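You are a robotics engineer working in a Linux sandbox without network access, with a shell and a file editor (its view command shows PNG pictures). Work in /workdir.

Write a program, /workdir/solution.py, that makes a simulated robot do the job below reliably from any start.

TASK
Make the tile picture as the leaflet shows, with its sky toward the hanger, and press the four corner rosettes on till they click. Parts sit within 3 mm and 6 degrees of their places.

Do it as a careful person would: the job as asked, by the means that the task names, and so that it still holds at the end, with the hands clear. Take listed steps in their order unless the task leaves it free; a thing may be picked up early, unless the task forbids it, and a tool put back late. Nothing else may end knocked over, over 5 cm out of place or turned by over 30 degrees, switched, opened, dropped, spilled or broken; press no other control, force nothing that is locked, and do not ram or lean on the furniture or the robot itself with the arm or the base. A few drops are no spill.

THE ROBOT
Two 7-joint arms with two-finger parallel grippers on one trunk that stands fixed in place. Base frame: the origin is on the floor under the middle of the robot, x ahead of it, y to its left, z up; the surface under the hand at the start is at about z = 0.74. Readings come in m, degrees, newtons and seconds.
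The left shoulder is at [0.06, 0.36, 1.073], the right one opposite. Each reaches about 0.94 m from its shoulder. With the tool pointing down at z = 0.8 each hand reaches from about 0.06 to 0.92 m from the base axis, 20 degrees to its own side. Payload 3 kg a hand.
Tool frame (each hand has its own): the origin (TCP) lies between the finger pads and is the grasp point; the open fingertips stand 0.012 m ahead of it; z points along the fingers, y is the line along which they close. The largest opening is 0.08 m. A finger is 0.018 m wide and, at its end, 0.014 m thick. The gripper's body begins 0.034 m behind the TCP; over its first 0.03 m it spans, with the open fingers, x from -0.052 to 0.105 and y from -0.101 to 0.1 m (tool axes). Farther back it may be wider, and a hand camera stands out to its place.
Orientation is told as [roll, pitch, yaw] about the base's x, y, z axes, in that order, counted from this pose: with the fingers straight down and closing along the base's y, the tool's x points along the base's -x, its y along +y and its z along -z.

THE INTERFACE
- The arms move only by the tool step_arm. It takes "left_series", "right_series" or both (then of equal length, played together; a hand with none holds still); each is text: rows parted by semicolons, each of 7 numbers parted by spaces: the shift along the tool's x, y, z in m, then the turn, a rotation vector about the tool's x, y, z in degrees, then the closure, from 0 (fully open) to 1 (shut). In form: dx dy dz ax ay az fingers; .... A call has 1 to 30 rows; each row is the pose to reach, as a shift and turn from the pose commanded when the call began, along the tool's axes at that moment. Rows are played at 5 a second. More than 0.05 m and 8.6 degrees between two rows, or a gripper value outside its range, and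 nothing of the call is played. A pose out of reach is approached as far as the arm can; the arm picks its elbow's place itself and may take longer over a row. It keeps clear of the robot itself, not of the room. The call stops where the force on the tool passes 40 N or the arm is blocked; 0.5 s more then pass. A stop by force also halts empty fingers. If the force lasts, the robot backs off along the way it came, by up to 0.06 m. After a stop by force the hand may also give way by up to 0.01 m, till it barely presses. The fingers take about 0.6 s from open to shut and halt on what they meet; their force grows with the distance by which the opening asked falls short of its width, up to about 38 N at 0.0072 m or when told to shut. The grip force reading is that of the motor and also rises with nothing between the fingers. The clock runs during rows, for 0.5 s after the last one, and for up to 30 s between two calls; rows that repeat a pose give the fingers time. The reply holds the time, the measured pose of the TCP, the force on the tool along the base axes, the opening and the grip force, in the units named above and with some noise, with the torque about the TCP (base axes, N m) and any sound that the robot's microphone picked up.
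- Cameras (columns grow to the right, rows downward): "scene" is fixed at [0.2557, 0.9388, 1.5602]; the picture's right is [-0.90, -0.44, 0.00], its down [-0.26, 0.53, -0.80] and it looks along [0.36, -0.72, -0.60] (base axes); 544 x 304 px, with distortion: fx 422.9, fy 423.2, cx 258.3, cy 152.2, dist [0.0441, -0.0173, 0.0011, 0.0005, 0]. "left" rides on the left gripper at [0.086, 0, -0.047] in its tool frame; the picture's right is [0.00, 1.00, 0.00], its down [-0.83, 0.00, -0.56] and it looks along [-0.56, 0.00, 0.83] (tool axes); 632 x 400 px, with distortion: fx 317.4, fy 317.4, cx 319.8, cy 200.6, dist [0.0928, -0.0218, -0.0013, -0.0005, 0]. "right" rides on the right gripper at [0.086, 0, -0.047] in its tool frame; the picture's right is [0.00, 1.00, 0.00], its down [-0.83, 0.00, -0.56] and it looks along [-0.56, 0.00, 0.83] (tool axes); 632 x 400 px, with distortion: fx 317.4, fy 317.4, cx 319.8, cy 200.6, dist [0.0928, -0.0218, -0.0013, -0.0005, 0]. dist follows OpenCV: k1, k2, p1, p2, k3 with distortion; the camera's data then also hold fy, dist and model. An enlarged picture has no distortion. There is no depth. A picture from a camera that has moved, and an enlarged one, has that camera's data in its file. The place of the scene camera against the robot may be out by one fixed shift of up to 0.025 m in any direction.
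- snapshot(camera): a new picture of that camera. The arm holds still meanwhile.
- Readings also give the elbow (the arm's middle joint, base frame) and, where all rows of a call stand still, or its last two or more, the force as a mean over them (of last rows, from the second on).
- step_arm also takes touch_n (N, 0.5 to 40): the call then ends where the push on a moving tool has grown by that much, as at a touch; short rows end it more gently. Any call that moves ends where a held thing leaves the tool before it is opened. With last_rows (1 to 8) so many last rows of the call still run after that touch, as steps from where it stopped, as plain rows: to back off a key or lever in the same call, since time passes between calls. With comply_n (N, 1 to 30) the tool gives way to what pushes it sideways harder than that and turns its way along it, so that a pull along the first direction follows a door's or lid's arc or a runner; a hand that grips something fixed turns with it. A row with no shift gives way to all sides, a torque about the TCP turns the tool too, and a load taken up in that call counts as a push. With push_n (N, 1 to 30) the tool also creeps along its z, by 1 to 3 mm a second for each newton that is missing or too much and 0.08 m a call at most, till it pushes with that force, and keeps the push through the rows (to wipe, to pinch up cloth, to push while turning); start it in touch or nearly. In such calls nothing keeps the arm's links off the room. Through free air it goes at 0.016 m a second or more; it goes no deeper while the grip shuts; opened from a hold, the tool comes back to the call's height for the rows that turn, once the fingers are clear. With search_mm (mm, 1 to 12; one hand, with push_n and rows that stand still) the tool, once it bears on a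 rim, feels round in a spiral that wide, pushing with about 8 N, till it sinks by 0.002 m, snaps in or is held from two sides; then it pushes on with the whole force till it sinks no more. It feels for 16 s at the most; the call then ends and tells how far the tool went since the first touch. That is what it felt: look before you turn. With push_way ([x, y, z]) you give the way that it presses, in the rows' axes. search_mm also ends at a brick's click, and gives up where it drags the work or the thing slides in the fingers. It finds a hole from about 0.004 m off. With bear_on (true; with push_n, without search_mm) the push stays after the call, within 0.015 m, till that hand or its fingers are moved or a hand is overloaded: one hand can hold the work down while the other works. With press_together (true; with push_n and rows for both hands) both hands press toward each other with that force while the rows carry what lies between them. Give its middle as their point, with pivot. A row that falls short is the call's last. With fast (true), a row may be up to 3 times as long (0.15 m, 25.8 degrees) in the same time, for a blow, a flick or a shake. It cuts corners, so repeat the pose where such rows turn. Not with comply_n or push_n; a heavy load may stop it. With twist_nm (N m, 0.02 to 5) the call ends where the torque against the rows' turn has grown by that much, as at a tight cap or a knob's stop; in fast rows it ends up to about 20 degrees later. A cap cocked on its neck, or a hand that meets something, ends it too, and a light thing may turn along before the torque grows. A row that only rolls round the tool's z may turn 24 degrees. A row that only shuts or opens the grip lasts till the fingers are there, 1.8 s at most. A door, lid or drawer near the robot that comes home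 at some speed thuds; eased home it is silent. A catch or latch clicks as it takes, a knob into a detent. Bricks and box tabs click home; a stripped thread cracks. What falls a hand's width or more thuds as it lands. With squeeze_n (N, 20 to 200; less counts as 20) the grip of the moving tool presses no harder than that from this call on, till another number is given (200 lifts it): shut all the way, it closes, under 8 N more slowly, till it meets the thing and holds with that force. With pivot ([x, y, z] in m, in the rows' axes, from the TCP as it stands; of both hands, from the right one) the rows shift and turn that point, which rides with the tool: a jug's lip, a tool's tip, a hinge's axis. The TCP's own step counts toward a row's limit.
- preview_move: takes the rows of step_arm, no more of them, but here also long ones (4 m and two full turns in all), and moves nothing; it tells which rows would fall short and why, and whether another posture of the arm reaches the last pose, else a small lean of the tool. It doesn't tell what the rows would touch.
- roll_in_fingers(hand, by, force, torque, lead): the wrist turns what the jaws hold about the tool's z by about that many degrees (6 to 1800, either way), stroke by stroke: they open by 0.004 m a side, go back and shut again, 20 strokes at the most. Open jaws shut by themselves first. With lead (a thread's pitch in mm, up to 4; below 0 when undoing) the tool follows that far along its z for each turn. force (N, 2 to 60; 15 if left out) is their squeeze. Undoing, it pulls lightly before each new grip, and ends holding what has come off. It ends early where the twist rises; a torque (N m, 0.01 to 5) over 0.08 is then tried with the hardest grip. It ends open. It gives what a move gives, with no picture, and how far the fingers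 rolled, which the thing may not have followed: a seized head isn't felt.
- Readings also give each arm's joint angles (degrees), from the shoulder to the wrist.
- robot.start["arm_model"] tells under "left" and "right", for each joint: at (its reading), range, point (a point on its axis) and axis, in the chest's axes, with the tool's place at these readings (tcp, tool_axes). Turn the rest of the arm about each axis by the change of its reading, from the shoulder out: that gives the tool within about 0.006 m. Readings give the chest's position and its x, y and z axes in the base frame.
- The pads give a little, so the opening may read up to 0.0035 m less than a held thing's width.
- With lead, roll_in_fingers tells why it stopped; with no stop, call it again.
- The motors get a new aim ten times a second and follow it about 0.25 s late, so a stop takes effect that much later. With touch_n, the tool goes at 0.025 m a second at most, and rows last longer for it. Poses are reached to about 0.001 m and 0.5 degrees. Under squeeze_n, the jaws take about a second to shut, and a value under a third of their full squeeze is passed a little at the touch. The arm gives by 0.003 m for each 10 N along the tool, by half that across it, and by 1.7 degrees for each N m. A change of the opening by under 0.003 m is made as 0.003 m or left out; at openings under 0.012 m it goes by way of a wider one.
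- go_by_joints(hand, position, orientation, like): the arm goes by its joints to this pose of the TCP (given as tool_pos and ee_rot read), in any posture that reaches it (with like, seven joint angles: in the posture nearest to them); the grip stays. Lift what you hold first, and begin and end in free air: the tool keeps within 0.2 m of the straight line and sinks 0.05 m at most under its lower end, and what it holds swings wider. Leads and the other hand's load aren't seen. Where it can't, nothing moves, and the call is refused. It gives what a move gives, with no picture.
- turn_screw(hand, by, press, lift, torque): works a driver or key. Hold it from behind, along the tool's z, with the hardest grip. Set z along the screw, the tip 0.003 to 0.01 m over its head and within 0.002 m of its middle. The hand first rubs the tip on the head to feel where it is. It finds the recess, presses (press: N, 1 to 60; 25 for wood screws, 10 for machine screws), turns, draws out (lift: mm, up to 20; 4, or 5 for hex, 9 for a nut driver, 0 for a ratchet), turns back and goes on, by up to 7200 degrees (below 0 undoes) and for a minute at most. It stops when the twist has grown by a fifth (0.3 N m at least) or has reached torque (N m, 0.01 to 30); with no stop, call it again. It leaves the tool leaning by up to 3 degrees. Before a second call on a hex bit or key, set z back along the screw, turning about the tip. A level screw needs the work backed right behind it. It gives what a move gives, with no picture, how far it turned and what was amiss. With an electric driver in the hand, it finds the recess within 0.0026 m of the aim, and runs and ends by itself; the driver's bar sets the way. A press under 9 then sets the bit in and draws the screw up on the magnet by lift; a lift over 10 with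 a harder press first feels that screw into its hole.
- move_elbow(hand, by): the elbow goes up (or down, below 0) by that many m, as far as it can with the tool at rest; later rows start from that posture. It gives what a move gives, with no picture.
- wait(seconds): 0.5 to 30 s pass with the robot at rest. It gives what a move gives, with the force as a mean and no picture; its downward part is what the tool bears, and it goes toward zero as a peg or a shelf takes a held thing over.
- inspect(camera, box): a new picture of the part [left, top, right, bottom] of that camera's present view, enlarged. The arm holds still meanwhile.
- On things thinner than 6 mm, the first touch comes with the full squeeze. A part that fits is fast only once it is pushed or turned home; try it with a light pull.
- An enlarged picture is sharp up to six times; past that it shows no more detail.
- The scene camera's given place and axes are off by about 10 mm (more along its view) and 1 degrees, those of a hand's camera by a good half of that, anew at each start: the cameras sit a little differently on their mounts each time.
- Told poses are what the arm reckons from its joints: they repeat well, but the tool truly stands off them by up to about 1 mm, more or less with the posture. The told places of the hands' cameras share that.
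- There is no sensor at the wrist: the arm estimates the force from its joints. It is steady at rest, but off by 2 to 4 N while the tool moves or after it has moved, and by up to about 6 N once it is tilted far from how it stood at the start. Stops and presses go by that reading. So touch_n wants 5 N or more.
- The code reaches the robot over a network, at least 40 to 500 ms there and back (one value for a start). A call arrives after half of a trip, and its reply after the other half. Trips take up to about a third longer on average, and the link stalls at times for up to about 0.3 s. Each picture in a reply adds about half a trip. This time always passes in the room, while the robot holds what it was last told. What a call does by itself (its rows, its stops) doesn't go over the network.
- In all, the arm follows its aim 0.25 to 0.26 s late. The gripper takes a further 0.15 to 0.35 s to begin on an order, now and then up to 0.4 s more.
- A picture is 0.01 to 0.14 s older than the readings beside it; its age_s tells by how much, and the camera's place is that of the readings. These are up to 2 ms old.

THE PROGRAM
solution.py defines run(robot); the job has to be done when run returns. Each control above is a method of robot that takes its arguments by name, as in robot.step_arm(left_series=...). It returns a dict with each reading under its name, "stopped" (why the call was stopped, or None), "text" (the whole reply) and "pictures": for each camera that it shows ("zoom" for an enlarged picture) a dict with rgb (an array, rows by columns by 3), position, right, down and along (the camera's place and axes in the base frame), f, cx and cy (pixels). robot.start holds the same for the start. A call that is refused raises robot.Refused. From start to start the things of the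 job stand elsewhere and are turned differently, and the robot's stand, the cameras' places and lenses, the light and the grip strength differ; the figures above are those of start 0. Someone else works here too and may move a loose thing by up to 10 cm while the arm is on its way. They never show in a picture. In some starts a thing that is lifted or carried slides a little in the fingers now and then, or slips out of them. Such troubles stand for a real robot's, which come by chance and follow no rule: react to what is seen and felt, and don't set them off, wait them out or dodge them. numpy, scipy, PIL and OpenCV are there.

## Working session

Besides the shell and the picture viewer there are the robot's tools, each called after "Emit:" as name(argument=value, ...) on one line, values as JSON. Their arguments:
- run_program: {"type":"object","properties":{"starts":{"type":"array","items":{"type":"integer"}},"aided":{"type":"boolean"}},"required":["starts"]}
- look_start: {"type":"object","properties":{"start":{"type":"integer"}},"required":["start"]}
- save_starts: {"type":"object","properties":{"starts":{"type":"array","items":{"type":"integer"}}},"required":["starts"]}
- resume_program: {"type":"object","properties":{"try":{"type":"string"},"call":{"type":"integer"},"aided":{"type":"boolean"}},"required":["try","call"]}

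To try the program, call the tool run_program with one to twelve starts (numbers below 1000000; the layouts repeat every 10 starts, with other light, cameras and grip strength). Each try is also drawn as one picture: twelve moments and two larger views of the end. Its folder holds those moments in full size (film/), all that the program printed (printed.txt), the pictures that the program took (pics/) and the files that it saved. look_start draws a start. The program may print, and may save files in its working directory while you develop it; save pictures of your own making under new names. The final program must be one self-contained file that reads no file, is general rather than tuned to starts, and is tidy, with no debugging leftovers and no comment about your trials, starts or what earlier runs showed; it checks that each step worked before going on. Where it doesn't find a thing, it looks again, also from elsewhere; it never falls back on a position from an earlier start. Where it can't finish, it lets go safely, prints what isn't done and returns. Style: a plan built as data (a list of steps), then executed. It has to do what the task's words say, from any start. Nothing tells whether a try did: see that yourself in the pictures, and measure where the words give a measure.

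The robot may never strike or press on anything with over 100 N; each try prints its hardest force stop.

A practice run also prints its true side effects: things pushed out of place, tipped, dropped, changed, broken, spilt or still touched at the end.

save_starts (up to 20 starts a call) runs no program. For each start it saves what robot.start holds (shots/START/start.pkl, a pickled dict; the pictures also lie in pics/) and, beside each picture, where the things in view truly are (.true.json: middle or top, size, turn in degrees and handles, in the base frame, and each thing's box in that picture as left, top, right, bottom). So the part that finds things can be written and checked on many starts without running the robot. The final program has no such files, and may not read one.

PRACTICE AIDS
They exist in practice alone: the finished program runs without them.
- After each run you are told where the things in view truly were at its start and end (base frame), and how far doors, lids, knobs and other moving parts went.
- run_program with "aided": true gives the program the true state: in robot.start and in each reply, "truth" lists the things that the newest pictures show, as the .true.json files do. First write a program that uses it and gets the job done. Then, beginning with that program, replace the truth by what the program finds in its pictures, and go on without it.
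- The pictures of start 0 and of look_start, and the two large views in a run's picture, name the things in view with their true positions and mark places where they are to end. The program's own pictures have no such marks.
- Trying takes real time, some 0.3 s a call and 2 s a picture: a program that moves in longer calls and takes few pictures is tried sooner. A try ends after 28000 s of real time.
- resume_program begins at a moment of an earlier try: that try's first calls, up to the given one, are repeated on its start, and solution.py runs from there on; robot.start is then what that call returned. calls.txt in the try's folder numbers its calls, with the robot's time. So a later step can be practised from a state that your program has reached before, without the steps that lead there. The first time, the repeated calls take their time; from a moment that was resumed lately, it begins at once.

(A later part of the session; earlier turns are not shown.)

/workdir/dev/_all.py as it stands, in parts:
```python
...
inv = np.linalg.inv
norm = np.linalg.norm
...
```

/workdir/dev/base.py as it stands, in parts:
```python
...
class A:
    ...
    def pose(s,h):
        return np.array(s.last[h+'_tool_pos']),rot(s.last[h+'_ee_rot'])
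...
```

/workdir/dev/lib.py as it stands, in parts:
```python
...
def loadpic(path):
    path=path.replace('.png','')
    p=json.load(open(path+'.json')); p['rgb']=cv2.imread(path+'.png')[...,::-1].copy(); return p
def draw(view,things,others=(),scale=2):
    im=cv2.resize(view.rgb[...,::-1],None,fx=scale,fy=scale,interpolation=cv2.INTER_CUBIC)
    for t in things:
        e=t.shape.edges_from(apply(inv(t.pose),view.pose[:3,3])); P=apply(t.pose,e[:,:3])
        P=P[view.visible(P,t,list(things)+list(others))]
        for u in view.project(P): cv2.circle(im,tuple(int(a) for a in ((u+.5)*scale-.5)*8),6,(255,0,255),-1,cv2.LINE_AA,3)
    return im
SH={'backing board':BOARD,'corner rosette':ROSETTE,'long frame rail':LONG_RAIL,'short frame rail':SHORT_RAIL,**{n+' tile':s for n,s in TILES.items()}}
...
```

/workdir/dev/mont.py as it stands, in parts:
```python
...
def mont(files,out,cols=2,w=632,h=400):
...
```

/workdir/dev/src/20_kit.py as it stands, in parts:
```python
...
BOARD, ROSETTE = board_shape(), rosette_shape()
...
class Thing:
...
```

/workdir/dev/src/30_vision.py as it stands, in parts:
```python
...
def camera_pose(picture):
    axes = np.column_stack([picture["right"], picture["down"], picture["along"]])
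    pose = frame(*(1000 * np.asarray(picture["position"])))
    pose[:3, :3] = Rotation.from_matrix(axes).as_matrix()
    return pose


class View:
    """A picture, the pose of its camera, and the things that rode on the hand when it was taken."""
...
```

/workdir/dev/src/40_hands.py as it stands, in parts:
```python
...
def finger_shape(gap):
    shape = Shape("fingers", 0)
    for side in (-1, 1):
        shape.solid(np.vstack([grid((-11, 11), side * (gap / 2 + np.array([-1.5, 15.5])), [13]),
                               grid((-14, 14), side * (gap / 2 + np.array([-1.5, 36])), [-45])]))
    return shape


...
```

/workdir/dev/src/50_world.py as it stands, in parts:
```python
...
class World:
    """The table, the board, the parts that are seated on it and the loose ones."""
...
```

```bash
cd /workdir/runs/008_start0; ls; wc log.txt; grep -v '^   #' log.txt | cut -c1-260
```

```text
calls.txt
film
film.png
log.txt
pics
printed.txt
s003.pkl
s005.pkl
s008.pkl
s010.pkl
s013.pkl
s015.pkl
s017.pkl
s019.pkl
s023.pkl
s025.pkl
s027.pkl
s029.pkl
s032.pkl
s043.pkl
s047.pkl
s055.pkl
s064.pkl
s073.pkl
s084.pkl
s088.pkl
s096.pkl
s106.pkl
s108.pkl
s117.pkl
s127.pkl
s129.pkl
s137.pkl
s145.pkl
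s153.pkl
s155.pkl
s157.pkl
s160.pkl
s162.pkl
s165.pkl
s173.pkl
s175.pkl
s178.pkl
s180.pkl
s183.pkl
s185.pkl
s187.pkl
s190.pkl
s192.pkl
s195.pkl
s197.pkl
s199.pkl
s202.pkl
s204.pkl
s207.pkl
s209.pkl
s211.pkl
s214.pkl
s216.pkl
s219.pkl
s221.pkl
s223.pkl
s226.pkl
s228.pkl
s231.pkl
s241.pkl
s243.pkl
s251.pkl
s261.pkl
s263.pkl
s266.pkl
s268.pkl
s271.pkl
s273.pkl
s277.pkl
s280.pkl
s282.pkl
s285.pkl
s287.pkl
s291.pkl
s294.pkl
s296.pkl
s299.pkl
s301.pkl
s305.pkl
s314.pkl
s320.pkl
s322.pkl
s325.pkl
s327.pkl
s330.pkl
s338.pkl
s340.pkl
s343.pkl
s345.pkl
s348.pkl
s356.pkl
s358.pkl
s361.pkl
s363.pkl
s367.pkl
s376.pkl
s378.pkl
s381.pkl
s383.pkl
s387.pkl
s389.pkl
solution.py
  739 10665 68039 log.txt
< confirm ('cloud tile', True, [0.83, 0.85], [848.6, 268.4, 740.3, -0.1, -0.0, 88.0]) 0.3s
< confirm ('sun tile', True, [0.9, 0.77], [864.5, 120.6, 741.1, -0.0, -0.0, -25.6]) 0.5s
< confirm ('palm tile', True, [0.84, 0.76], [702.1, 336.6, 740.1, 0.1, 0.0, -149.9]) 0.4s
< confirm ('trunk tile', True, [0.85, 0.78], [799.9, 397.8, 740.2, -0.1, 0.1, 105.1]) 0.4s
< confirm ('hut tile', True, [0.9, 0.69], [698.6, 194.9, 740.2, 0.1, -0.0, -25.7]) 0.4s
< confirm ('boat tile', True, [0.85, 0.68], [759.5, 80.8, 741.8, 0.2, -0.0, 179.5]) 0.4s
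< confirm ('long rail', True, [0.89, 0.72], [694.0, -287.7, 740.2, -0.2, 0.0, 93.0]) 0.2s
< confirm ('long rail', True, [0.65, 0.63], [863.5, -335.8, 740.3, 0.1, -0.0, -49.0]) 0.2s
< confirm ('short rail', True, [0.93, 0.75], [760.9, -314.4, 740.3, -0.1, 0.1, 81.0]) 0.2s
< confirm ('short rail', True, [0.87, 0.66], [620.5, -406.2, 739.9, -0.1, -0.0, -46.9]) 0.2s
< confirm ('rosette', True, [0.83, 0.76], [856.6, -105.6, 740.8, -0.1, -0.1, 57.7]) 0.7s
< confirm ('rosette', True, [0.79, 0.72], [766.6, 248.4, 740.2, 0.0, 0.1, 148.0]) 0.4s
< confirm ('rosette', True, [0.78, 0.64], [582.9, -12.6, 740.8, 0.0, 0.0, 112.6]) 0.4s
< confirm ('rosette', True, [0.72, 0.66], [599.2, 274.2, 740.1, -0.0, -0.0, 85.7]) 0.4s
< confirm ('board', True, [0.76, 0.79], [729.3, -70.7, 741.9, -0.1, -0.2, 84.9]) 0.3s
< take_stock (True, np.float64(740.59), [('right', [4.59, -1.81, 3.94, -0.48, -0.09, -0.29]), ('left', [3.92, -0.44, 3.76, 0.03, -0.02, 0.22])], [('board', [729.3, -70.7, 741.9, -0.1, -0.2, 84.9]), ('cloud tile', [848.6, 268.4, 740.3, -0.1, -0.0, 88.0]), ('sun
> advance ======== sun tile
> take board
< confirm ('board', True, [0.89, 0.0], [729.3, -69.5, 740.2, -0.0, -0.1, 84.8]) 0.1s
< take ('board', 'right', [84.7, 44.1, 26.1, 0.0, -0.0, 0.0], 35.1) 0.2s
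< confirm ('board', True, [0.92, 0.76], [698.9, -70.8, 740.4, 0.0, 0.1, 99.9]) 0.4s
> move_part sun tile
> take sun tile
< confirm ('sun tile', True, [0.9, 0.79], [864.5, 120.1, 740.9, -0.0, -0.2, -25.6]) 0.4s
< take ('sun tile', 'left', [-3.0, 0.0, 15.2, 0.0, 15.0, 180.0], 47.199999999999996) 1.4s
> set_down [665.0, 112.0, 740.6, 0.0, 0.0, -30.0]
< measure_hold ([0.15, -0.3, -0.3, -0.23, -1.2, -0.08], np.float64(0.79)) 0.0s
> take sun tile
< confirm ('sun tile', True, [0.95, 0.75], [664.5, 113.4, 739.8, -0.0, -0.1, -29.9]) 0.4s
< take ('sun tile', 'right', [-0.0, -10.0, 15.5, 0.0, -0.0, 90.0], 47.199999999999996) 0.7s
> seat right
< measure_hold ([-0.9, 0.07, 0.07, -0.25, -2.28, 0.19], np.float64(0.79)) 0.0s
< confirm ('board', True, [0.75, 0.45], [699.1, -70.9, 740.2, -0.0, 0.2, 99.9]) 0.2s
< confirm ('board', True, [0.91, 0.76], [699.0, -71.3, 740.4, 0.0, 0.1, 100.0]) 0.4s
< check_seat ('sun tile', np.float64(0.93), [0.29, -1.78, 0.15, -0.68, 0.19, 0.35]) 0.5s
> advance ======== cloud tile
> take cloud tile
< confirm ('cloud tile', True, [0.92, 0.83], [848.2, 267.4, 741.0, -0.1, 0.0, 87.9]) 0.4s
< take ('cloud tile', 'left', [11.0, -0.0, 15.4, 0.0, -0.0, 180.0], 47.199999999999996) 0.8s
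> seat left
< measure_hold ([0.27, -0.49, -0.34, -0.03, -0.99, -0.14], np.float64(0.91)) 0.0s
< confirm ('board', True, [0.52, 0.4], [699.9, -73.6, 741.1, -0.2, 0.4, 99.9]) 0.2s
< confirm ('board', True, [0.81, 0.73], [699.0, -73.2, 742.2, 0.0, 0.1, 99.8]) 0.5s
< check_seat ('cloud tile', np.float64(0.95), [-1.09, -0.89, 0.37, -0.08, -0.27, -0.15]) 0.5s
> advance ======== palm tile
> take palm tile
< confirm ('palm tile', True, [0.84, 0.81], [702.9, 336.3, 740.7, 0.1, 0.0, -149.9]) 0.4s
< take ('palm tile', 'left', [-0.5, 0.0, 15.0, 0.0, -0.0, 180.0], 47.199999999999996) 0.7s
> seat left
< measure_hold ([-1.02, 0.09, 0.16, 0.01, -1.53, 0.04], np.float64(0.75)) 0.1s
< confirm ('board', True, [0.79, 0.5], [698.7, -73.1, 741.8, -0.0, 0.2, 99.9]) 0.3s
< confirm ('board', True, [0.76, 0.76], [698.9, -72.9, 742.3, 0.1, 0.1, 99.8]) 0.5s
< check_seat ('palm tile', np.float64(0.93), [1.44, -0.25, 0.17, 0.52, -1.68, -0.11]) 0.6s
> advance ======== boat tile
> move_part boat tile
> take boat tile
< confirm ('boat tile', True, [0.92, 0.71], [759.8, 79.7, 741.0, -0.0, -0.0, 179.1]) 0.5s
< take ('boat tile', 'left', [-0.0, -0.1, 15.3, 0.0, -0.0, 90.0], 47.199999999999996) 1.6s
> set_down [680.0, 82.1, 740.6, 0.0, 0.0, 180.0]
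< measure_hold ([0.35, -0.57, 0.0, 0.19, -0.36, 0.08], np.float64(0.91)) 0.0s
> take boat tile
< confirm ('boat tile', True, [0.92, 0.68], [681.3, 84.3, 739.5, 0.1, 0.1, -179.8]) 0.4s
< take ('boat tile', 'right', [0.0, 9.9, 15.8, 0.0, -0.0, -90.0], 47.199999999999996) 0.6s
> seat right
< measure_hold ([-1.22, 0.11, -0.28, 0.01, -0.48, 0.03], np.float64(0.8)) 0.0s
< confirm ('board', False, [0.45, 0.52], [698.9, -72.9, 742.3, 0.1, 0.1, 99.8]) 0.3s
!! TROUBLE seat the board is not where it was
< confirm ('trunk tile', True, [0.85, 0.78], [799.8, 397.6, 740.7, -0.2, 0.1, 105.0]) 0.6s
< confirm ('hut tile', True, [0.9, 0.69], [698.8, 194.8, 740.5, 0.2, -0.1, -25.6]) 0.3s
< confirm ('long rail', True, [0.89, 0.73], [694.1, -287.8, 740.2, -0.3, 0.0, 93.0]) 0.5s
< confirm ('long rail', True, [0.74, 0.59], [863.5, -335.8, 740.3, 0.2, -0.1, -49.0]) 0.2s
< confirm ('short rail', True, [0.93, 0.75], [760.9, -314.5, 740.2, -0.2, 0.1, 81.0]) 0.2s
< confirm ('short rail', True, [0.87, 0.66], [620.5, -406.4, 739.6, -0.2, -0.1, -46.9]) 0.1s
< confirm ('rosette', True, [0.83, 0.76], [856.6, -105.6, 741.0, -0.2, -0.1, 58.3]) 0.6s
< confirm ('rosette', True, [0.78, 0.75], [766.7, 248.2, 740.2, 0.0, 0.1, 152.4]) 0.4s
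< confirm ('rosette', True, [0.79, 0.63], [582.9, -12.9, 740.9, 0.0, 0.1, 114.0]) 0.4s
< confirm ('rosette', True, [0.73, 0.67], [599.3, 274.0, 740.1, -0.1, 0.0, 87.9]) 0.4s
< confirm ('board', True, [0.82, 0.7], [698.9, -71.9, 741.9, 0.0, -0.1, 99.9]) 0.5s
< take_stock (True, np.float64(740.59), [('right', [4.59, -1.81, 3.94, -0.48, -0.09, -0.29]), ('left', [3.92, -0.44, 3.76, 0.03, -0.02, 0.22])], [('board', [698.9, -71.9, 741.9, 0.0, -0.1, 99.9]), ('sun tile', [684.6, -124.0, 752.7, -0.6, 0.1, 100.3]), ('cloud
> advance ======== boat tile
> seat right
< measure_hold ([-1.26, 0.11, -0.25, 0.01, -0.45, 0.02], np.float64(0.81)) 0.0s
< confirm ('board', True, [0.73, 0.59], [699.0, -70.9, 740.4, -0.1, 0.1, 100.0]) 0.4s
!! TROUBLE seat the boat tile did not go down into its place
< confirm ('trunk tile', True, [0.86, 0.78], [799.8, 397.6, 740.9, -0.3, 0.1, 105.0]) 0.7s
< confirm ('hut tile', True, [0.9, 0.69], [698.6, 194.8, 740.7, 0.2, -0.1, -25.6]) 0.3s
< confirm ('long rail', True, [0.9, 0.73], [694.1, -287.8, 739.9, -0.5, 0.1, 93.0]) 0.4s
< confirm ('long rail', True, [0.73, 0.59], [863.5, -335.8, 740.2, 0.2, -0.1, -49.0]) 0.1s
< confirm ('short rail', True, [0.93, 0.74], [760.9, -314.5, 740.1, -0.3, 0.1, 81.0]) 0.1s
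< confirm ('short rail', True, [0.87, 0.66], [620.4, -406.3, 739.6, -0.3, -0.1, -46.9]) 0.1s
< confirm ('rosette', True, [0.83, 0.77], [856.7, -105.8, 740.9, -0.2, 0.3, 145.1]) 0.4s
< confirm ('rosette', True, [0.78, 0.74], [766.7, 248.3, 740.2, 0.1, 0.2, 150.6]) 0.3s
< confirm ('rosette', True, [0.79, 0.63], [582.8, -12.8, 741.1, 0.1, 0.1, 114.9]) 0.3s
< confirm ('rosette', True, [0.72, 0.67], [599.2, 274.0, 740.1, -0.1, 0.0, 86.3]) 0.2s
< confirm ('board', True, [0.81, 0.79], [698.8, -71.9, 741.9, -0.0, -0.1, 99.9]) 0.4s
< take_stock (True, np.float64(740.59), [('right', [4.59, -1.81, 3.94, -0.48, -0.09, -0.29]), ('left', [3.92, -0.44, 3.76, 0.03, -0.02, 0.22])], [('board', [698.8, -71.9, 741.9, -0.0, -0.1, 99.9]), ('sun tile', [684.5, -124.1, 752.6, -0.7, 0.1, 100.3]), ('clou
> advance ======== boat tile
> seat right
< measure_hold ([-1.28, 0.11, -0.23, 0.04, -0.43, -0.03], np.float64(0.8)) 0.0s
< confirm ('board', False, [0.44, 0.54], [698.8, -71.9, 741.9, -0.0, -0.1, 99.9]) 0.3s
!! TROUBLE seat the board is not where it was
< confirm ('trunk tile', True, [0.85, 0.78], [799.9, 397.6, 741.0, -0.3, 0.2, 105.0]) 0.7s
< confirm ('hut tile', True, [0.89, 0.68], [698.7, 194.9, 741.0, 0.3, -0.1, -25.7]) 0.4s
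< confirm ('long rail', True, [0.91, 0.73], [694.1, -287.8, 740.1, -0.6, 0.1, 93.0]) 0.4s
< confirm ('long rail', True, [0.74, 0.59], [863.5, -335.9, 740.4, 0.3, -0.2, -49.1]) 0.1s
< confirm ('short rail', True, [0.93, 0.75], [760.9, -314.4, 740.3, -0.4, 0.1, 81.0]) 0.2s
< confirm ('short rail', True, [0.86, 0.66], [620.5, -406.3, 739.7, -0.3, -0.1, -46.9]) 0.2s
< confirm ('rosette', True, [0.84, 0.76], [856.8, -105.7, 741.0, -0.3, 0.3, 145.6]) 0.5s
< confirm ('rosette', True, [0.79, 0.75], [766.7, 248.3, 740.6, 0.1, 0.3, 150.9]) 0.3s
< confirm ('rosette', True, [0.79, 0.62], [582.9, -12.9, 740.9, 0.2, 0.1, 115.7]) 0.5s
< confirm ('rosette', True, [0.71, 0.66], [599.3, 274.2, 740.4, -0.1, 0.0, 86.0]) 0.4s
< confirm ('board', True, [0.82, 0.69], [699.0, -71.9, 741.9, -0.0, -0.0, 99.9]) 0.5s
< take_stock (True, np.float64(740.59), [('right', [4.59, -1.81, 3.94, -0.48, -0.09, -0.29]), ('left', [3.92, -0.44, 3.76, 0.03, -0.02, 0.22])], [('board', [699.0, -71.9, 741.9, -0.0, -0.0, 99.9]), ('sun tile', [684.7, -124.0, 752.7, -0.7, 0.2, 100.2]), ('clou
> advance ======== hut tile
> seat right
< measure_hold ([-1.2, 0.12, -0.27, 0.07, -0.3, -0.07], np.float64(0.8)) 0.0s
< confirm ('board', False, [0.43, 0.54], [699.0, -71.9, 741.9, -0.0, -0.0, 99.9]) 0.3s
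!! TROUBLE seat the board is not where it was
< confirm ('trunk tile', True, [0.85, 0.78], [799.8, 397.7, 740.9, -0.4, 0.2, 105.0]) 0.5s
< confirm ('hut tile', True, [0.9, 0.69], [698.7, 194.9, 740.8, 0.4, -0.1, -25.6]) 0.4s
< confirm ('long rail', True, [0.9, 0.73], [694.1, -287.9, 740.0, -0.7, 0.1, 93.0]) 0.4s
< confirm ('long rail', True, [0.73, 0.59], [863.7, -336.1, 740.1, 0.3, -0.2, -49.0]) 0.2s
< confirm ('short rail', True, [0.93, 0.75], [760.9, -314.6, 740.3, -0.5, 0.1, 81.0]) 0.2s
< confirm ('short rail', True, [0.87, 0.66], [620.4, -406.4, 739.8, -0.4, -0.1, -46.9]) 0.2s
< confirm ('rosette', True, [0.84, 0.76], [856.9, -105.9, 740.7, 0.4, 0.3, -125.3]) 0.5s
< confirm ('rosette', True, [0.8, 0.74], [766.7, 248.2, 740.5, 0.4, -0.1, -121.1]) 0.3s
< confirm ('rosette', True, [0.8, 0.64], [582.9, -13.0, 740.8, 0.2, 0.2, 115.9]) 0.3s
< confirm ('rosette', True, [0.73, 0.66], [599.2, 274.1, 740.3, -0.1, 0.0, 87.5]) 0.3s
< confirm ('board', True, [0.81, 0.69], [699.0, -72.0, 741.8, -0.0, -0.1, 99.9]) 0.4s
< take_stock (True, np.float64(740.59), [('right', [4.59, -1.81, 3.94, -0.48, -0.09, -0.29]), ('left', [3.92, -0.44, 3.76, 0.03, -0.02, 0.22])], [('board', [699.0, -72.0, 741.8, -0.0, -0.1, 99.9]), ('sun tile', [684.6, -124.1, 752.5, -0.7, 0.1, 100.2]), ('clou
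> advance ======== hut tile
> seat right
< measure_hold ([-1.22, 0.12, -0.24, 0.07, -0.26, -0.08], np.float64(0.8)) 0.0s
< confirm ('board', False, [0.48, 0.54], [699.0, -72.0, 741.8, -0.0, -0.1, 99.9]) 0.4s
!! TROUBLE seat the board is not where it was
< confirm ('trunk tile', True, [0.86, 0.78], [800.0, 397.7, 740.5, -0.4, 0.2, 105.0]) 0.6s
< confirm ('hut tile', True, [0.89, 0.69], [698.8, 194.8, 740.3, 0.4, -0.1, -25.6]) 0.3s
< confirm ('long rail', True, [0.91, 0.73], [694.4, -287.8, 739.6, -0.7, 0.2, 93.0]) 0.5s
< confirm ('long rail', True, [0.73, 0.59], [864.1, -335.8, 739.8, 0.4, -0.2, -49.0]) 0.2s
< confirm ('short rail', True, [0.93, 0.74], [761.3, -314.5, 739.9, -0.5, 0.1, 81.0]) 0.2s
< confirm ('short rail', True, [0.86, 0.66], [620.7, -406.7, 738.9, -0.5, -0.1, -46.9]) 0.2s
< confirm ('rosette', True, [0.82, 0.77], [857.0, -105.8, 740.9, 0.5, 0.3, -122.8]) 0.5s
< confirm ('rosette', True, [0.78, 0.73], [766.8, 248.2, 740.2, 0.4, -0.1, -119.8]) 0.4s
< confirm ('rosette', True, [0.8, 0.62], [583.3, -12.9, 741.4, 0.2, -0.2, -156.4]) 0.4s
< confirm ('rosette', True, [0.73, 0.67], [599.3, 274.1, 739.9, -0.1, 0.0, 87.8]) 0.4s
< confirm ('board', True, [0.8, 0.69], [699.2, -71.9, 742.1, -0.0, -0.3, 99.9]) 0.5s
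< take_stock (True, np.float64(740.59), [('right', [4.59, -1.81, 3.94, -0.48, -0.09, -0.29]), ('left', [3.92, -0.44, 3.76, 0.03, -0.02, 0.22])], [('board', [699.2, -71.9, 742.1, -0.0, -0.3, 99.9]), ('sun tile', [684.8, -124.1, 752.7, -0.7, -0.1, 100.3]), ('clo
> advance ======== hut tile
> seat right
< measure_hold ([-1.26, 0.12, -0.19, 0.06, -0.24, -0.06], np.float64(0.81)) 0.0s
< confirm ('board', False, [0.45, 0.53], [699.2, -71.9, 742.1, -0.0, -0.3, 99.9]) 0.3s
!! TROUBLE seat the board is not where it was
< confirm ('trunk tile', True, [0.85, 0.78], [799.7, 397.5, 740.8, -0.5, 0.3, 105.0]) 0.5s
< confirm ('hut tile', True, [0.9, 0.68], [698.6, 194.7, 740.5, 0.5, -0.1, -25.7]) 0.3s
< confirm ('long rail', True, [0.91, 0.73], [694.5, -287.8, 739.7, -0.8, 0.1, 93.0]) 0.4s
< confirm ('long rail', True, [0.73, 0.58], [864.1, -335.9, 739.8, 0.4, -0.2, -49.1]) 0.1s
< confirm ('short rail', True, [0.94, 0.75], [761.4, -314.5, 739.9, -0.6, 0.2, 81.0]) 0.2s
< confirm ('short rail', True, [0.87, 0.66], [620.8, -406.7, 739.2, -0.5, -0.1, -46.9]) 0.2s
< confirm ('rosette', True, [0.84, 0.76], [857.0, -105.7, 741.0, 0.5, 0.4, -121.8]) 0.5s
< confirm ('rosette', True, [0.8, 0.73], [766.6, 248.1, 740.3, 0.5, -0.1, -119.6]) 0.4s
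< confirm ('rosette', True, [0.82, 0.63], [583.2, -12.9, 741.6, -0.2, -0.2, -67.0]) 0.4s
< confirm ('rosette', True, [0.74, 0.66], [599.1, 273.9, 740.0, -0.2, 0.0, 87.4]) 0.4s
< confirm ('board', True, [0.82, 0.69], [699.1, -71.9, 742.1, -0.0, -0.3, 99.9]) 0.5s
< take_stock (True, np.float64(740.59), [('right', [4.59, -1.81, 3.94, -0.48, -0.09, -0.29]), ('left', [3.92, -0.44, 3.76, 0.03, -0.02, 0.22])], [('board', [699.1, -71.9, 742.1, -0.0, -0.3, 99.9]), ('sun tile', [684.7, -124.1, 752.7, -0.7, -0.1, 100.3]), ('clo
> advance ======== trunk tile
> seat right
< measure_hold ([-1.66, 0.1, 0.04, 0.06, -0.3, 0.01], np.float64(0.8)) 0.0s
< confirm ('board', True, [0.51, 0.64], [698.8, -70.3, 741.1, -0.2, -0.3, 100.1]) 0.4s
< confirm ('board', True, [0.87, 0.78], [698.0, -71.1, 740.2, -0.2, -0.1, 99.9]) 0.6s
< check_seat ('trunk tile', np.float64(0.96), [0.11, 0.66, -0.21, 0.89, 0.72, -0.13]) 0.7s
> advance ======== top rail
> take long rail
< confirm ('long rail', True, [0.87, 0.68], [693.9, -288.0, 740.2, -0.8, 0.2, 93.0]) 0.3s
< take ('long rail', 'right', [0.1, -1.5, 21.7, 0.0, -0.0, 0.0], 22.2) 0.4s
> seat right
< measure_hold ([-0.51, -0.07, -0.35, -0.01, -0.83, -0.04], np.float64(0.76)) 0.0s
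< confirm ('board', True, [0.74, 0.47], [698.0, -71.4, 740.1, -0.1, 0.0, 99.9]) 0.4s
< confirm ('board', True, [0.91, 0.69], [698.1, -71.1, 740.3, 0.0, 0.1, 99.9]) 0.6s
< check_seat ('top rail', np.float64(0.81), [-0.53, 0.46, -1.03, -0.04, -1.21, -0.87]) 0.7s
> advance ======== bottom rail
> take long rail
< confirm ('long rail', False, [0.64, 0.47], [864.1, -335.9, 739.8, 0.4, -0.2, -49.1]) 0.2s
!! TROUBLE take the long rail is not where it was
< confirm ('trunk tile', True, [0.85, 0.78], [799.7, 397.2, 741.0, -0.5, 0.3, 104.9]) 0.7s
< confirm ('hut tile', True, [0.89, 0.69], [698.6, 194.6, 740.8, 0.5, -0.1, -25.6]) 0.4s
< confirm ('long rail', True, [0.61, 0.63], [863.8, -335.9, 739.9, 0.5, -0.2, -49.1]) 0.4s
< confirm ('short rail', True, [0.93, 0.75], [761.2, -314.6, 739.9, -0.7, 0.2, 81.0]) 0.2s
< confirm ('short rail', True, [0.87, 0.66], [620.6, -406.7, 739.2, -0.5, -0.2, -46.9]) 0.2s
< confirm ('rosette', True, [0.83, 0.77], [856.8, -105.9, 741.1, 0.4, -0.6, -35.0]) 0.6s
< confirm ('rosette', True, [0.79, 0.74], [766.6, 247.9, 740.2, -0.1, -0.5, -32.1]) 0.3s
< confirm ('rosette', True, [0.8, 0.63], [583.0, -13.1, 741.6, -0.3, -0.3, -64.2]) 0.4s
< confirm ('rosette', True, [0.74, 0.67], [599.2, 273.8, 740.2, -0.2, 0.0, 86.1]) 0.4s
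< confirm ('board', True, [0.81, 0.72], [698.1, -72.1, 742.0, 0.2, -0.3, 100.0]) 0.5s
< take_stock (True, np.float64(740.59), [('right', [4.59, -1.81, 3.94, -0.48, -0.09, -0.29]), ('left', [3.92, -0.44, 3.76, 0.03, -0.02, 0.22])], [('board', [698.1, -72.1, 742.0, 0.2, -0.3, 100.0]), ('sun tile', [683.9, -124.3, 752.7, -0.5, -0.1, 100.3]), ('clo
> advance ======== bottom rail
> take long rail
< confirm ('long rail', False, [0.65, 0.48], [863.8, -335.9, 739.9, 0.5, -0.2, -49.1]) 0.3s
!! TROUBLE take the long rail is not where it was
< confirm ('trunk tile', True, [0.86, 0.78], [799.9, 397.8, 740.8, -0.5, 0.3, 104.9]) 0.6s
< confirm ('hut tile', True, [0.89, 0.69], [698.8, 195.1, 740.7, 0.5, -0.2, -25.6]) 0.4s
< confirm ('long rail', True, [0.62, 0.63], [863.6, -335.9, 740.1, 0.5, -0.2, -49.2]) 0.5s
< confirm ('short rail', True, [0.93, 0.75], [761.1, -314.5, 740.0, -0.7, 0.2, 80.9]) 0.2s
< confirm ('short rail', True, [0.87, 0.66], [620.5, -406.3, 739.7, -0.5, -0.1, -46.9]) 0.2s
< confirm ('rosette', True, [0.85, 0.76], [857.1, -105.8, 740.8, -0.6, -0.5, 54.3]) 0.6s
< confirm ('rosette', True, [0.79, 0.75], [766.8, 248.5, 740.2, -0.2, -0.6, -27.4]) 0.4s
< confirm ('rosette', True, [0.8, 0.63], [582.9, -12.9, 741.1, -0.3, 0.3, 23.4]) 0.4s
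< confirm ('rosette', True, [0.72, 0.66], [599.3, 274.3, 740.2, -0.2, 0.0, 86.9]) 0.4s
< confirm ('board', True, [0.82, 0.64], [698.1, -72.1, 741.6, 0.2, -0.2, 100.0]) 0.6s
< take_stock (True, np.float64(740.59), [('right', [4.59, -1.81, 3.94, -0.48, -0.09, -0.29]), ('left', [3.92, -0.44, 3.76, 0.03, -0.02, 0.22])], [('board', [698.1, -72.1, 741.6, 0.2, -0.2, 100.0]), ('sun tile', [683.9, -124.2, 752.4, -0.4, 0.0, 100.4]), ('clou
> advance ======== bottom rail
> take long rail
< confirm ('long rail', False, [0.65, 0.47], [863.6, -335.9, 740.1, 0.5, -0.2, -49.2]) 0.2s
!! TROUBLE take the long rail is not where it was
< confirm ('trunk tile', True, [0.86, 0.79], [799.9, 397.7, 741.0, -0.6, 0.4, 104.9]) 0.6s
< confirm ('hut tile', True, [0.89, 0.69], [698.8, 195.0, 740.8, 0.6, -0.2, -25.6]) 0.3s
< confirm ('long rail', True, [0.61, 0.63], [863.6, -335.7, 740.0, 0.6, -0.2, -49.1]) 0.5s
< confirm ('short rail', True, [0.93, 0.75], [761.0, -314.4, 740.0, -0.8, 0.2, 80.9]) 0.2s
< confirm ('short rail', True, [0.87, 0.66], [620.3, -406.2, 739.7, -0.5, -0.1, -46.9]) 0.2s
< confirm ('rosette', True, [0.83, 0.76], [857.1, -105.6, 740.8, -0.5, 0.7, 143.8]) 0.6s
< confirm ('rosette', True, [0.8, 0.75], [766.8, 248.3, 740.3, -0.6, 0.1, 59.3]) 0.4s
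< confirm ('rosette', True, [0.8, 0.63], [583.0, -12.7, 741.3, 0.3, 0.3, 112.6]) 0.4s
< confirm ('rosette', True, [0.74, 0.66], [599.3, 274.2, 740.2, -0.2, 0.0, 86.1]) 0.4s
< confirm ('board', True, [0.81, 0.64], [698.1, -72.0, 741.9, 0.2, -0.3, 100.0]) 0.6s
< take_stock (True, np.float64(740.59), [('right', [4.59, -1.81, 3.94, -0.48, -0.09, -0.29]), ('left', [3.92, -0.44, 3.76, 0.03, -0.02, 0.22])], [('board', [698.1, -72.0, 741.9, 0.2, -0.3, 100.0]), ('sun tile', [683.8, -124.1, 752.6, -0.5, -0.1, 100.3]), ('clo
> advance ======== left rail
> take short rail
< confirm ('short rail', True, [0.85, 0.58], [620.3, -406.2, 740.4, -0.5, -0.2, -46.9]) 0.2s
< take ('short rail', 'right', [0.1, -1.5, 21.9, 0.0, -0.0, 180.0], 22.2) 0.4s
> seat right
< measure_hold ([-0.84, -0.03, -0.15, 0.1, -0.72, 0.26], np.float64(0.78)) 0.0s
< confirm ('board', True, [0.57, 0.52], [696.5, -72.1, 741.6, 0.2, -0.1, 99.8]) 0.3s
!! TROUBLE seat the left rail did not go down into its place
< confirm ('trunk tile', True, [0.85, 0.78], [800.0, 398.0, 740.6, -0.6, 0.4, 105.0]) 0.6s
< confirm ('hut tile', True, [0.88, 0.68], [698.8, 195.2, 740.3, 0.6, -0.2, -25.6]) 0.3s
< confirm ('long rail', True, [0.74, 0.61], [863.7, -335.5, 740.0, 0.6, -0.1, -49.0]) 0.5s
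< confirm ('short rail', True, [0.91, 0.74], [761.1, -314.3, 740.1, -0.8, 0.3, 80.9]) 0.2s
< confirm ('rosette', True, [0.88, 0.74], [856.9, -105.9, 741.0, -0.6, 0.8, 144.5]) 0.4s
< confirm ('rosette', True, [0.79, 0.74], [766.9, 248.5, 740.1, -0.7, 0.2, 60.5]) 0.4s
< confirm ('rosette', True, [0.8, 0.63], [582.8, -12.8, 741.1, 0.4, -0.3, -157.3]) 0.4s
< confirm ('rosette', True, [0.72, 0.67], [599.3, 274.5, 739.9, -0.2, 0.0, 87.5]) 0.4s
< confirm ('board', True, [0.82, 0.63], [698.0, -71.9, 741.8, 0.2, -0.2, 100.0]) 0.6s
< take_stock (True, np.float64(740.59), [('right', [4.59, -1.81, 3.94, -0.48, -0.09, -0.29]), ('left', [3.92, -0.44, 3.76, 0.03, -0.02, 0.22])], [('board', [698.0, -71.9, 741.8, 0.2, -0.2, 100.0]), ('sun tile', [683.8, -124.1, 752.5, -0.5, -0.0, 100.3]), ('clo
> advance ======== left rail
> seat right
< measure_hold ([-0.62, -0.04, 0.06, 0.18, -1.54, -0.03], np.float64(0.8)) 0.0s
< confirm ('board', True, [0.56, 0.52], [696.7, -71.4, 741.5, 0.1, 0.0, 99.7]) 0.4s
!! TROUBLE seat the left rail did not go down into its place
< confirm ('trunk tile', True, [0.86, 0.78], [799.7, 397.7, 741.3, -0.6, 0.4, 105.0]) 0.6s
< confirm ('hut tile', True, [0.89, 0.7], [698.7, 195.3, 741.1, 0.6, -0.2, -25.7]) 0.3s
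< confirm ('long rail', True, [0.73, 0.6], [863.6, -335.6, 739.7, 0.7, -0.1, -49.1]) 0.4s
< confirm ('short rail', True, [0.91, 0.75], [760.9, -314.3, 740.1, -0.8, 0.3, 81.0]) 0.1s
< confirm ('rosette', True, [0.86, 0.75], [857.1, -105.8, 740.8, 0.8, 0.6, -128.1]) 0.3s
< confirm ('rosette', True, [0.79, 0.76], [766.7, 248.4, 740.5, -0.8, 0.2, 60.3]) 0.3s
< confirm ('rosette', True, [0.8, 0.64], [582.8, -12.7, 740.9, 0.4, -0.3, -155.8]) 0.3s
< confirm ('rosette', True, [0.74, 0.66], [599.3, 274.3, 740.4, -0.2, 0.0, 87.9]) 0.3s
< confirm ('board', True, [0.82, 0.63], [698.1, -71.9, 741.6, 0.2, -0.1, 99.9]) 0.5s
< take_stock (True, np.float64(740.59), [('right', [4.59, -1.81, 3.94, -0.48, -0.09, -0.29]), ('left', [3.92, -0.44, 3.76, 0.03, -0.02, 0.22])], [('board', [698.1, -71.9, 741.6, 0.2, -0.1, 99.9]), ('sun tile', [683.7, -124.1, 752.4, -0.5, 0.1, 100.2]), ('cloud
> advance ======== left rail
> seat right
< measure_hold ([-0.43, -0.04, 0.16, 0.19, -2.13, -0.06], np.float64(0.79)) 0.0s
< confirm ('board', True, [0.59, 0.52], [696.9, -71.4, 741.2, 0.1, 0.1, 99.5]) 0.3s
!! TROUBLE seat the left rail did not go down into its place
< confirm ('trunk tile', True, [0.86, 0.78], [799.4, 397.8, 741.5, -0.6, 0.4, 104.8]) 0.7s
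< confirm ('hut tile', True, [0.89, 0.7], [698.5, 195.5, 741.0, 0.7, -0.2, -25.5]) 0.3s
< confirm ('long rail', True, [0.74, 0.6], [863.7, -335.5, 739.7, 0.7, -0.1, -49.0]) 0.5s
< confirm ('short rail', True, [0.92, 0.75], [760.9, -314.2, 740.1, -0.9, 0.3, 81.0]) 0.2s
< confirm ('rosette', True, [0.88, 0.74], [856.9, -105.6, 740.7, 0.9, 0.6, -125.7]) 0.4s
< confirm ('rosette', True, [0.79, 0.75], [766.5, 248.7, 740.5, 0.2, 0.8, 147.5]) 0.5s
< confirm ('rosette', True, [0.79, 0.63], [582.7, -12.6, 740.5, 0.4, -0.4, -154.8]) 0.5s
< confirm ('rosette', True, [0.74, 0.67], [599.3, 274.5, 740.5, -0.3, 0.1, 87.7]) 0.4s
< confirm ('board', True, [0.83, 0.63], [698.1, -71.7, 741.2, 0.2, -0.0, 99.9]) 0.5s
< take_stock (True, np.float64(740.59), [('right', [4.59, -1.81, 3.94, -0.48, -0.09, -0.29]), ('left', [3.92, -0.44, 3.76, 0.03, -0.02, 0.22])], [('board', [698.1, -71.7, 741.2, 0.2, -0.0, 99.9]), ('sun tile', [683.7, -123.8, 752.1, -0.5, 0.2, 100.2]), ('cloud
> advance ======== right rail
> seat right
< measure_hold ([-0.44, -0.14, 0.46, 0.22, -2.4, -0.11], np.float64(0.8)) 0.0s
< confirm ('board', True, [0.74, 0.49], [697.9, -71.2, 740.9, 0.1, -0.0, 100.0]) 0.4s
!! TROUBLE seat the right rail did not go down into its place
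< confirm ('trunk tile', True, [0.85, 0.79], [799.4, 397.5, 741.1, -0.6, 0.5, 104.8]) 0.5s
< confirm ('hut tile', True, [0.89, 0.68], [698.4, 195.1, 740.9, 0.7, -0.1, -25.7]) 0.3s
< confirm ('long rail', True, [0.74, 0.6], [863.8, -335.5, 739.6, 0.8, -0.1, -49.1]) 0.4s
< confirm ('short rail', True, [0.92, 0.75], [761.0, -314.2, 740.0, -0.9, 0.2, 81.0]) 0.1s
< confirm ('rosette', True, [0.87, 0.74], [856.7, -105.7, 740.8, 1.0, 0.6, -124.8]) 0.3s
< confirm ('rosette', True, [0.79, 0.75], [766.5, 248.3, 740.5, 0.2, 0.9, 149.9]) 0.3s
< confirm ('rosette', True, [0.77, 0.64], [583.3, -13.3, 740.7, -0.3, -0.5, -68.5]) 0.4s
< confirm ('rosette', True, [0.73, 0.67], [599.0, 274.2, 740.4, -0.3, 0.0, 86.6]) 0.3s
< confirm ('board', True, [0.82, 0.72], [697.9, -71.9, 741.6, 0.1, -0.1, 99.9]) 0.5s
< take_stock (True, np.float64(740.59), [('right', [4.59, -1.81, 3.94, -0.48, -0.09, -0.29]), ('left', [3.92, -0.44, 3.76, 0.03, -0.02, 0.22])], [('board', [697.9, -71.9, 741.6, 0.1, -0.1, 99.9]), ('sun tile', [683.5, -124.0, 752.4, -0.6, 0.1, 100.2]), ('cloud
> advance ======== right rail
> seat right
< measure_hold ([0.06, -0.13, 0.78, 0.21, -6.17, -0.11], np.float64(0.8)) 0.0s
< confirm ('board', True, [0.72, 0.47], [697.9, -72.0, 740.7, 0.1, -0.1, 99.9]) 0.4s
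< measure_hold ([0.03, -0.13, 0.82, 0.18, -6.26, -0.13], np.float64(0.81)) 0.0s
< confirm ('board', True, [0.77, 0.46], [698.1, -72.0, 740.7, -0.1, -0.1, 99.9]) 0.4s
!! TROUBLE seat the right rail did not go down into its place
Traceback (most recent call last):
  File "solution.py", line 1579, in execute
    self.advance(step)
    ~~~~~~~~~~~~^^^^^^
  File "solution.py", line 1618, in g
    try: r=f(*a,**k)
           ~^^^^^^^^
  File "solution.py", line 1570, in advance
    self.seat(holders[0], step)
    ~~~~~~~~~^^^^^^^^^^^^^^^^^^
  File "solution.py", line 1618, in g
    try: r=f(*a,**k)
           ~^^^^^^^^
  File "solution.py", line 1521, in seat
    self.lower(hand, step, aside @ raised(tool, turn_in))
    ~~~~~~~~~~^^^^^^^^^^^^^^^^^^^^^^^^^^^^^^^^^^^^^^^^^^^
  File "solution.py", line 1538, in lower
    raise Trouble(f"the {step.name} did not go down into its place")
<run_path>.Trouble: the right rail did not go down into its place

During handling of the above exception, another exception occurred:

Traceback (most recent call last):
  File "solution.py", line 1649, in run
    try: _run(_R(robot))
         ~~~~^^^^^^^^^^^
  File "solution.py", line 1588, in run
    Job(robot, build_plan()).execute()
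    ~~~~~~~~~~~~~~~~~~~~~~~~~~~~~~~~^^
  File "solution.py", line 1582, in execute
    self.survey()
    ~~~~~~~~~~~^^
  File "solution.py", line 1319, in survey
    views.append(self.overview(*place))
                 ~~~~~~~~~~~~~^^^^^^^^
  File "solution.py", line 1251, in overview
    return self.look_at(hand, np.array([x, hand.sign * y, self.world.table]), 390, 18, 0)
           ~~~~~~~~~~~~^^^^^^^^^^^^^^^^^^^^^^^^^^^^^^^^^^^^^^^^^^^^^^^^^^^^^^^^^^^^^^^^^^
  File "solution.py", line 1246, in look_at
    self.go(hand, pose)
    ~~~~~~~^^^^^^^^^^^^
  File "solution.py", line 1216, in go
    self.travel(hand, pose)
    ~~~~~~~~~~~^^^^^^^^^^^^
  File "solution.py", line 1236, in travel
    raise Trouble(f"the {hand.side} hand did not get through: {stopped or 'it fell short'}")
<run_path>.Trouble: the right hand did not get through: it fell short
```

```bash
cd /workdir/dev; cat lib.py truth.py mont.py
```

```text
import glob,sys,os
_src=''.join(open(f).read() for f in sorted(glob.glob('/workdir/dev/src/*.py')))
open('/workdir/dev/_all.py','w').write(_src)
sys.path.insert(0,'/workdir/dev')
from _all import *
import json,pickle,time
def loadpic(path):
    path=path.replace('.png','')
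    p=json.load(open(path+'.json')); p['rgb']=cv2.imread(path+'.png')[...,::-1].copy(); return p
def draw(view,things,others=(),scale=2):
    im=cv2.resize(view.rgb[...,::-1],None,fx=scale,fy=scale,interpolation=cv2.INTER_CUBIC)
    for t in things:
        e=t.shape.edges_from(apply(inv(t.pose),view.pose[:3,3])); P=apply(t.pose,e[:,:3])
        P=P[view.visible(P,t,list(things)+list(others))]
        for u in view.project(P): cv2.circle(im,tuple(int(a) for a in ((u+.5)*scale-.5)*8),6,(255,0,255),-1,cv2.LINE_AA,3)
    return im
SH={'backing board':BOARD,'corner rosette':ROSETTE,'long frame rail':LONG_RAIL,'short frame rail':SHORT_RAIL,**{n+' tile':s for n,s in TILES.items()}}
def true_thing(t):
    s=SH[t['name']]; p=frame(t['centre'][0]*1000,t['centre'][1]*1000,t['foot_top_z'][0]*1000,yaw=t['yaw'])
    if s is BOARD: p=p@frame(y=-11.2)
    if s in (LONG_RAIL,SHORT_RAIL): p=p@frame(y=1.5)
    return Thing(s,p)
import json,glob
def things(s):
    seen={}
    for c in ['scene','left','right']:
        for t in json.load(open(f'/workdir/shots/{s}/pics/000_{c}.true.json'))['things']:
            seen[(t['name'],tuple(t['centre']))]=t
    return [seen[k] for k in sorted(seen)]
import cv2,numpy as np,sys
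def mont(files,out,cols=2,w=632,h=400):
    L=[]
    for f in files:
        a=cv2.imread(f) if isinstance(f,str) else f
        s=min(w/a.shape[1],h/a.shape[0]); a=cv2.resize(a,None,fx=s,fy=s,interpolation=cv2.INTER_CUBIC if s>1 else cv2.INTER_AREA)
        b=np.zeros((h,w,3),np.uint8); b[:min(h,a.shape[0]),:min(w,a.shape[1])]=a[:h,:w]
        if isinstance(f,str): cv2.putText(b,f.split('/')[-1][:-4],(4,14),0,0.5,(0,255,255),1)
        L.append(b)
    while len(L)%cols: L.append(np.zeros((h,w,3),np.uint8))
    cv2.imwrite(out,np.vstack([np.hstack(L[i:i+cols]) for i in range(0,len(L),cols)]))
if __name__=='__main__':
    c=int(sys.argv[1]); w=int(sys.argv[2]); mont(sys.argv[3:],'/workdir/dev/m.png',c,w,int(w*400/632))
```

```bash
cd /workdir/runs/008_start0; awk '/advance ======== sun/{f=1} f{print} /advance ======== cloud/{exit}' log.txt | grep '^   #' | cut -c1-330 | sed 's/, /,/g'
```

```text
   #30 109.3 r 20  [693.3,15.2,829.0] [0.0,-0.6,74.8] F [-0.9,0.0,-1.7] gap 53.8 
   #31 110.7 r 3  [693.0,18.4,824.2] [-0.3,-0.3,84.7] F [-1.6,-0.8,-0.3] gap 53.8 
   #32 snapshot {'camera': 'right'}
   #33 112.7 r 4  [693.0,19.5,780.7] [-0.2,-0.2,85.2] F [-1.0,-0.8,-0.6] gap 53.8 
   #34 114.1 r 3  [693.2,18.5,779.6] [0.2,0.0,84.7] F [-1.6,-0.5,-0.3] gap 53.8 
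   #35 115.6 r 3  [692.6,19.6,780.4] [-0.1,-0.2,84.7] F [0.8,0.9,0.3] gap 53.8 
   #36 117.0 r 3  [692.6,19.6,780.4] [-0.2,-0.2,84.7] F [0.1,0.4,0.7] gap 53.8 
   #37 119.2 r 7 {'touch_n': 10} [692.9,18.7,766.4] [0.1,0.0,85.0] F [0.0,1.5,-0.5] gap 53.8 
   #38 120.7 r 3  [692.8,18.7,766.4] [0.1,0.0,85.0] F [0.6,1.7,0.0] gap 35.1 
   #39 123.2 r 9  [641.7,5.4,766.4] [-0.3,-0.3,99.9] F [0.6,-0.7,-0.2] gap 35.1 
   #40 124.8 r 3  [641.3,5.3,766.2] [-0.3,-0.3,99.9] F [-0.3,-0.2,-0.8] gap 53.8 
   #41 126.3 r 4  [641.2,5.4,811.5] [-0.3,-0.4,99.9] F [-0.6,-0.3,-2.3] gap 53.8 
   #42 128.5 r 7  [697.4,-58.5,896.7] [0.2,12.0,100.1] F [-1.6,0.1,-2.2] gap 53.8 
   #43 snapshot {'camera': 'right'}
   #44 134.4 r 18  [440.0,-490.2,1029.8] [0.1,0.0,0.0] F [-1.8,-0.4,-0.9] gap 53.8 
   #45 139.3 l 20  [724.8,242.2,883.0] [-0.3,10.0,-138.2] F [0.4,1.9,-0.2] gap 65.9 
   #46 142.3 l 11  [862.6,121.3,811.2] [0.0,15.0,154.4] F [0.1,-0.7,-0.2] gap 65.9 
   #47 snapshot {'camera': 'left'}
   #48 145.1 l 4  [863.5,121.6,768.2] [0.0,15.1,154.5] F [0.2,-0.6,0.9] gap 65.9 
   #49 146.4 l 3  [862.7,120.4,767.3] [0.0,15.1,154.5] F [-0.8,0.6,2.1] gap 65.9 
   #50 147.7 l 3  [863.2,121.5,768.0] [0.0,15.1,154.5] F [0.2,2.5,1.4] gap 65.9 
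   #51 149.1 l 3  [862.6,120.5,766.8] [0.1,15.6,154.2] F [-0.5,0.9,3.1] gap 65.9 
   #52 151.0 l 6 {'touch_n': 10} [861.6,121.3,755.9] [-0.2,15.2,154.1] F [-1.5,1.1,0.6] gap 65.9 
   #53 153.3 l 3  [861.7,121.3,756.1] [-0.3,15.2,154.1] F [-1.8,1.2,0.7] gap 47.2 
   #54 156.5 l 12  [661.7,113.6,780.6] [0.0,15.0,150.3] F [1.1,0.4,0.5] gap 47.2 
   #55 snapshot {'camera': 'left'}
   #56 158.3 l 3  [663.1,113.6,761.9] [-0.3,16.1,149.8] F [-1.4,1.3,0.2] gap 47.2 
   #57 160.2 l 6 {'touch_n': 8} [662.3,113.4,756.2] [-0.3,16.1,149.8] F [0.4,1.6,5.3] gap 47.2 
   #58 161.9 l 3  [662.1,113.5,755.3] [-0.3,16.0,149.8] F [-0.8,1.7,2.9] gap 56.9 
   #59 163.5 l 4  [661.8,112.7,800.2] [-0.4,16.2,149.8] F [1.7,0.0,0.5] gap 56.9 
   #60 168.5 l 20  [517.1,358.2,949.6] [-0.2,5.6,-73.4] F [-1.7,1.8,0.1] gap 56.9 
   #61 171.6 l 12  [439.7,490.3,1030.2] [-0.1,0.1,0.2] F [0.3,0.8,0.0] gap 56.9 
   #62 176.4 r 20  [654.5,88.0,816.6] [-0.1,0.1,58.6] F [0.6,0.9,0.0] gap 65.9 
   #63 177.5 r 2  [659.4,103.3,810.9] [-0.1,-0.1,60.0] F [-1.2,0.5,-1.7] gap 65.9 
   #64 snapshot {'camera': 'right'}
   #65 179.9 r 4  [659.7,104.3,767.4] [-0.1,-0.1,60.0] F [0.2,0.4,-0.5] gap 65.9 
   #66 181.3 r 3  [659.7,104.2,767.0] [-0.1,-0.1,60.0] F [0.4,0.2,-1.0] gap 65.9 
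   #67 182.7 r 3  [659.0,104.2,766.4] [0.2,0.3,60.5] F [-0.3,-0.1,-1.2] gap 65.9 
   #68 184.0 r 3  [659.0,104.3,766.6] [-0.1,-0.2,60.0] F [-1.1,-1.0,-1.8] gap 65.9 
   #69 185.9 r 6 {'touch_n': 10} [659.6,104.5,756.0] [-0.1,-0.1,60.0] F [-0.6,0.0,0.0] gap 65.9 
   #70 187.7 r 3  [659.9,104.6,755.3] [-0.3,0.3,60.0] F [-1.8,0.4,-1.3] gap 47.2 
   #71 192.5 r 20  [687.9,-91.3,792.8] [-0.1,0.0,172.7] F [-1.5,0.2,-1.7] gap 47.2 
   #72 194.0 r 4  [692.7,-121.3,793.2] [0.2,-0.1,-170.1] F [-1.4,0.3,-2.4] gap 47.2 
   #73 snapshot {'camera': 'right'}
   #74 196.0 r 3  [694.9,-119.6,780.4] [-0.3,2.5,-169.8] F [-1.1,-0.2,-2.8] gap 47.2 
   #75 197.3 r 3  [694.4,-120.7,779.3] [-0.1,2.0,-169.8] F [-1.1,0.0,-3.0] gap 47.2 
   #76 198.7 r 3  [695.2,-120.0,780.1] [0.2,2.6,-169.8] F [-1.2,-0.3,-2.6] gap 47.2 
   #77 200.0 r 3  [695.0,-119.7,779.6] [-0.2,2.0,-169.8] F [-0.8,-0.4,-1.5] gap 47.2 
   #78 202.5 r 9 {'touch_n': 9} [694.7,-119.8,767.4] [-0.3,2.5,-169.8] F [-0.7,0.5,-0.1] gap 47.2 
   #79 203.8 r 3  [694.4,-121.3,767.7] [0.1,2.6,-170.3] F [-0.3,0.6,-0.5] gap 47.2 
   #80 205.2 r 3 {'touch_n': 9} [693.5,-121.4,767.1] [0.1,2.0,-169.9] F [-0.1,2.0,0.3] gap 47.2 
   #81 206.9 r 3  [693.3,-121.9,765.9] [0.1,2.0,-169.9] F [-1.0,-0.6,-2.2] gap 53.0 
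   #82 208.4 r 4  [693.3,-122.1,795.9] [0.1,2.0,-169.9] F [0.6,-0.1,-1.1] gap 53.0 
   #83 210.6 r 7  [686.9,-74.2,896.3] [-0.2,12.1,-169.9] F [0.1,-0.4,-0.5] gap 53.0 
   #84 snapshot {'camera': 'right'}
```

```bash
cd /workdir/dev; cat > show.py <<'E'
from lib import *
from mont import mont
BYNAME={s.name:s for s in SH.values()}
def state(run,n):
    d=glob.glob(f'/workdir/runs/{run:03d}_*')[0]
    f=glob.glob(f'{d}/pics/{n:03d}_*.png')[0]; side='left' if 'left' in f.split('/')[-1] else 'right'
    p=loadpic(f); s=pickle.load(open(f'{d}/s{n:03d}.pkl','rb')); h=s['hands'][side]
    told=camera_pose(p); tool=told@inv(h['mount'])
    riders=[Thing(finger_shape(h['gap']),tool)]
    held=None
    if h['held']: held=Thing(BYNAME[h['held']],tool@h['hold']); riders.append(held)
    v=View(p,told@h['err'],riders)
    w=World(); w.table=s['table']
    if s['board'] is not None: w.board=Thing(BOARD,s['board'])
    w.seated={k:Thing(BYNAME[a],b) for k,(a,b) in s['seated'].items()}
    w.loose=[Thing(BYNAME[a],b) for a,b in s['loose']]
    if held:
        t=min([t for t in w.loose if t.shape is held.shape],key=lambda t:norm(t.pose[:3,3]-held.pose[:3,3]),default=None)
        if t: w.loose.remove(t)
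    return v,w,held,tool,h
def P(T): return np.r_[T[:3,3],Rotation.from_matrix(T[:3,:3]).as_euler('xyz',degrees=True)].round(1).tolist()
if __name__=='__main__':
    run=int(sys.argv[1]); ims=[]
    for n in sys.argv[2:]:
        raw=n.endswith('r'); n=int(n.rstrip('r'))
        v,w,held,tool,h=state(run,n)
        im=draw(v,[] if raw else w.things+([held] if held else [])); cv2.putText(im,str(n),(4,24),0,0.9,(0,255,255),2); ims.append(im)
    mont(ims,'/workdir/dev/m.png',2 if len(ims)>1 else 1,*( (948,600) if len(ims)>1 else (1264,800)))
E
export OMP_NUM_THREADS=1 OPENBLAS_NUM_THREADS=1; python3 show.py 8 73 96 153 165
```

```text
Traceback (most recent call last):
  File "/workdir/dev/show.py", line 26, in <module>
    v,w,held,tool,h=state(run,n)
                    ~~~~~^^^^^^^
  File "/workdir/dev/show.py", line 6, in state
    f=glob.glob(f'{d}/pics/{n:03d}_*.png')[0]; side='left' if 'left' in f.split('/')[-1] else 'right'
      ~~~~~~~~~~~~~~~~~~~~~~~~~~~~~~~~~~~~^^^
IndexError: list index out of range
```

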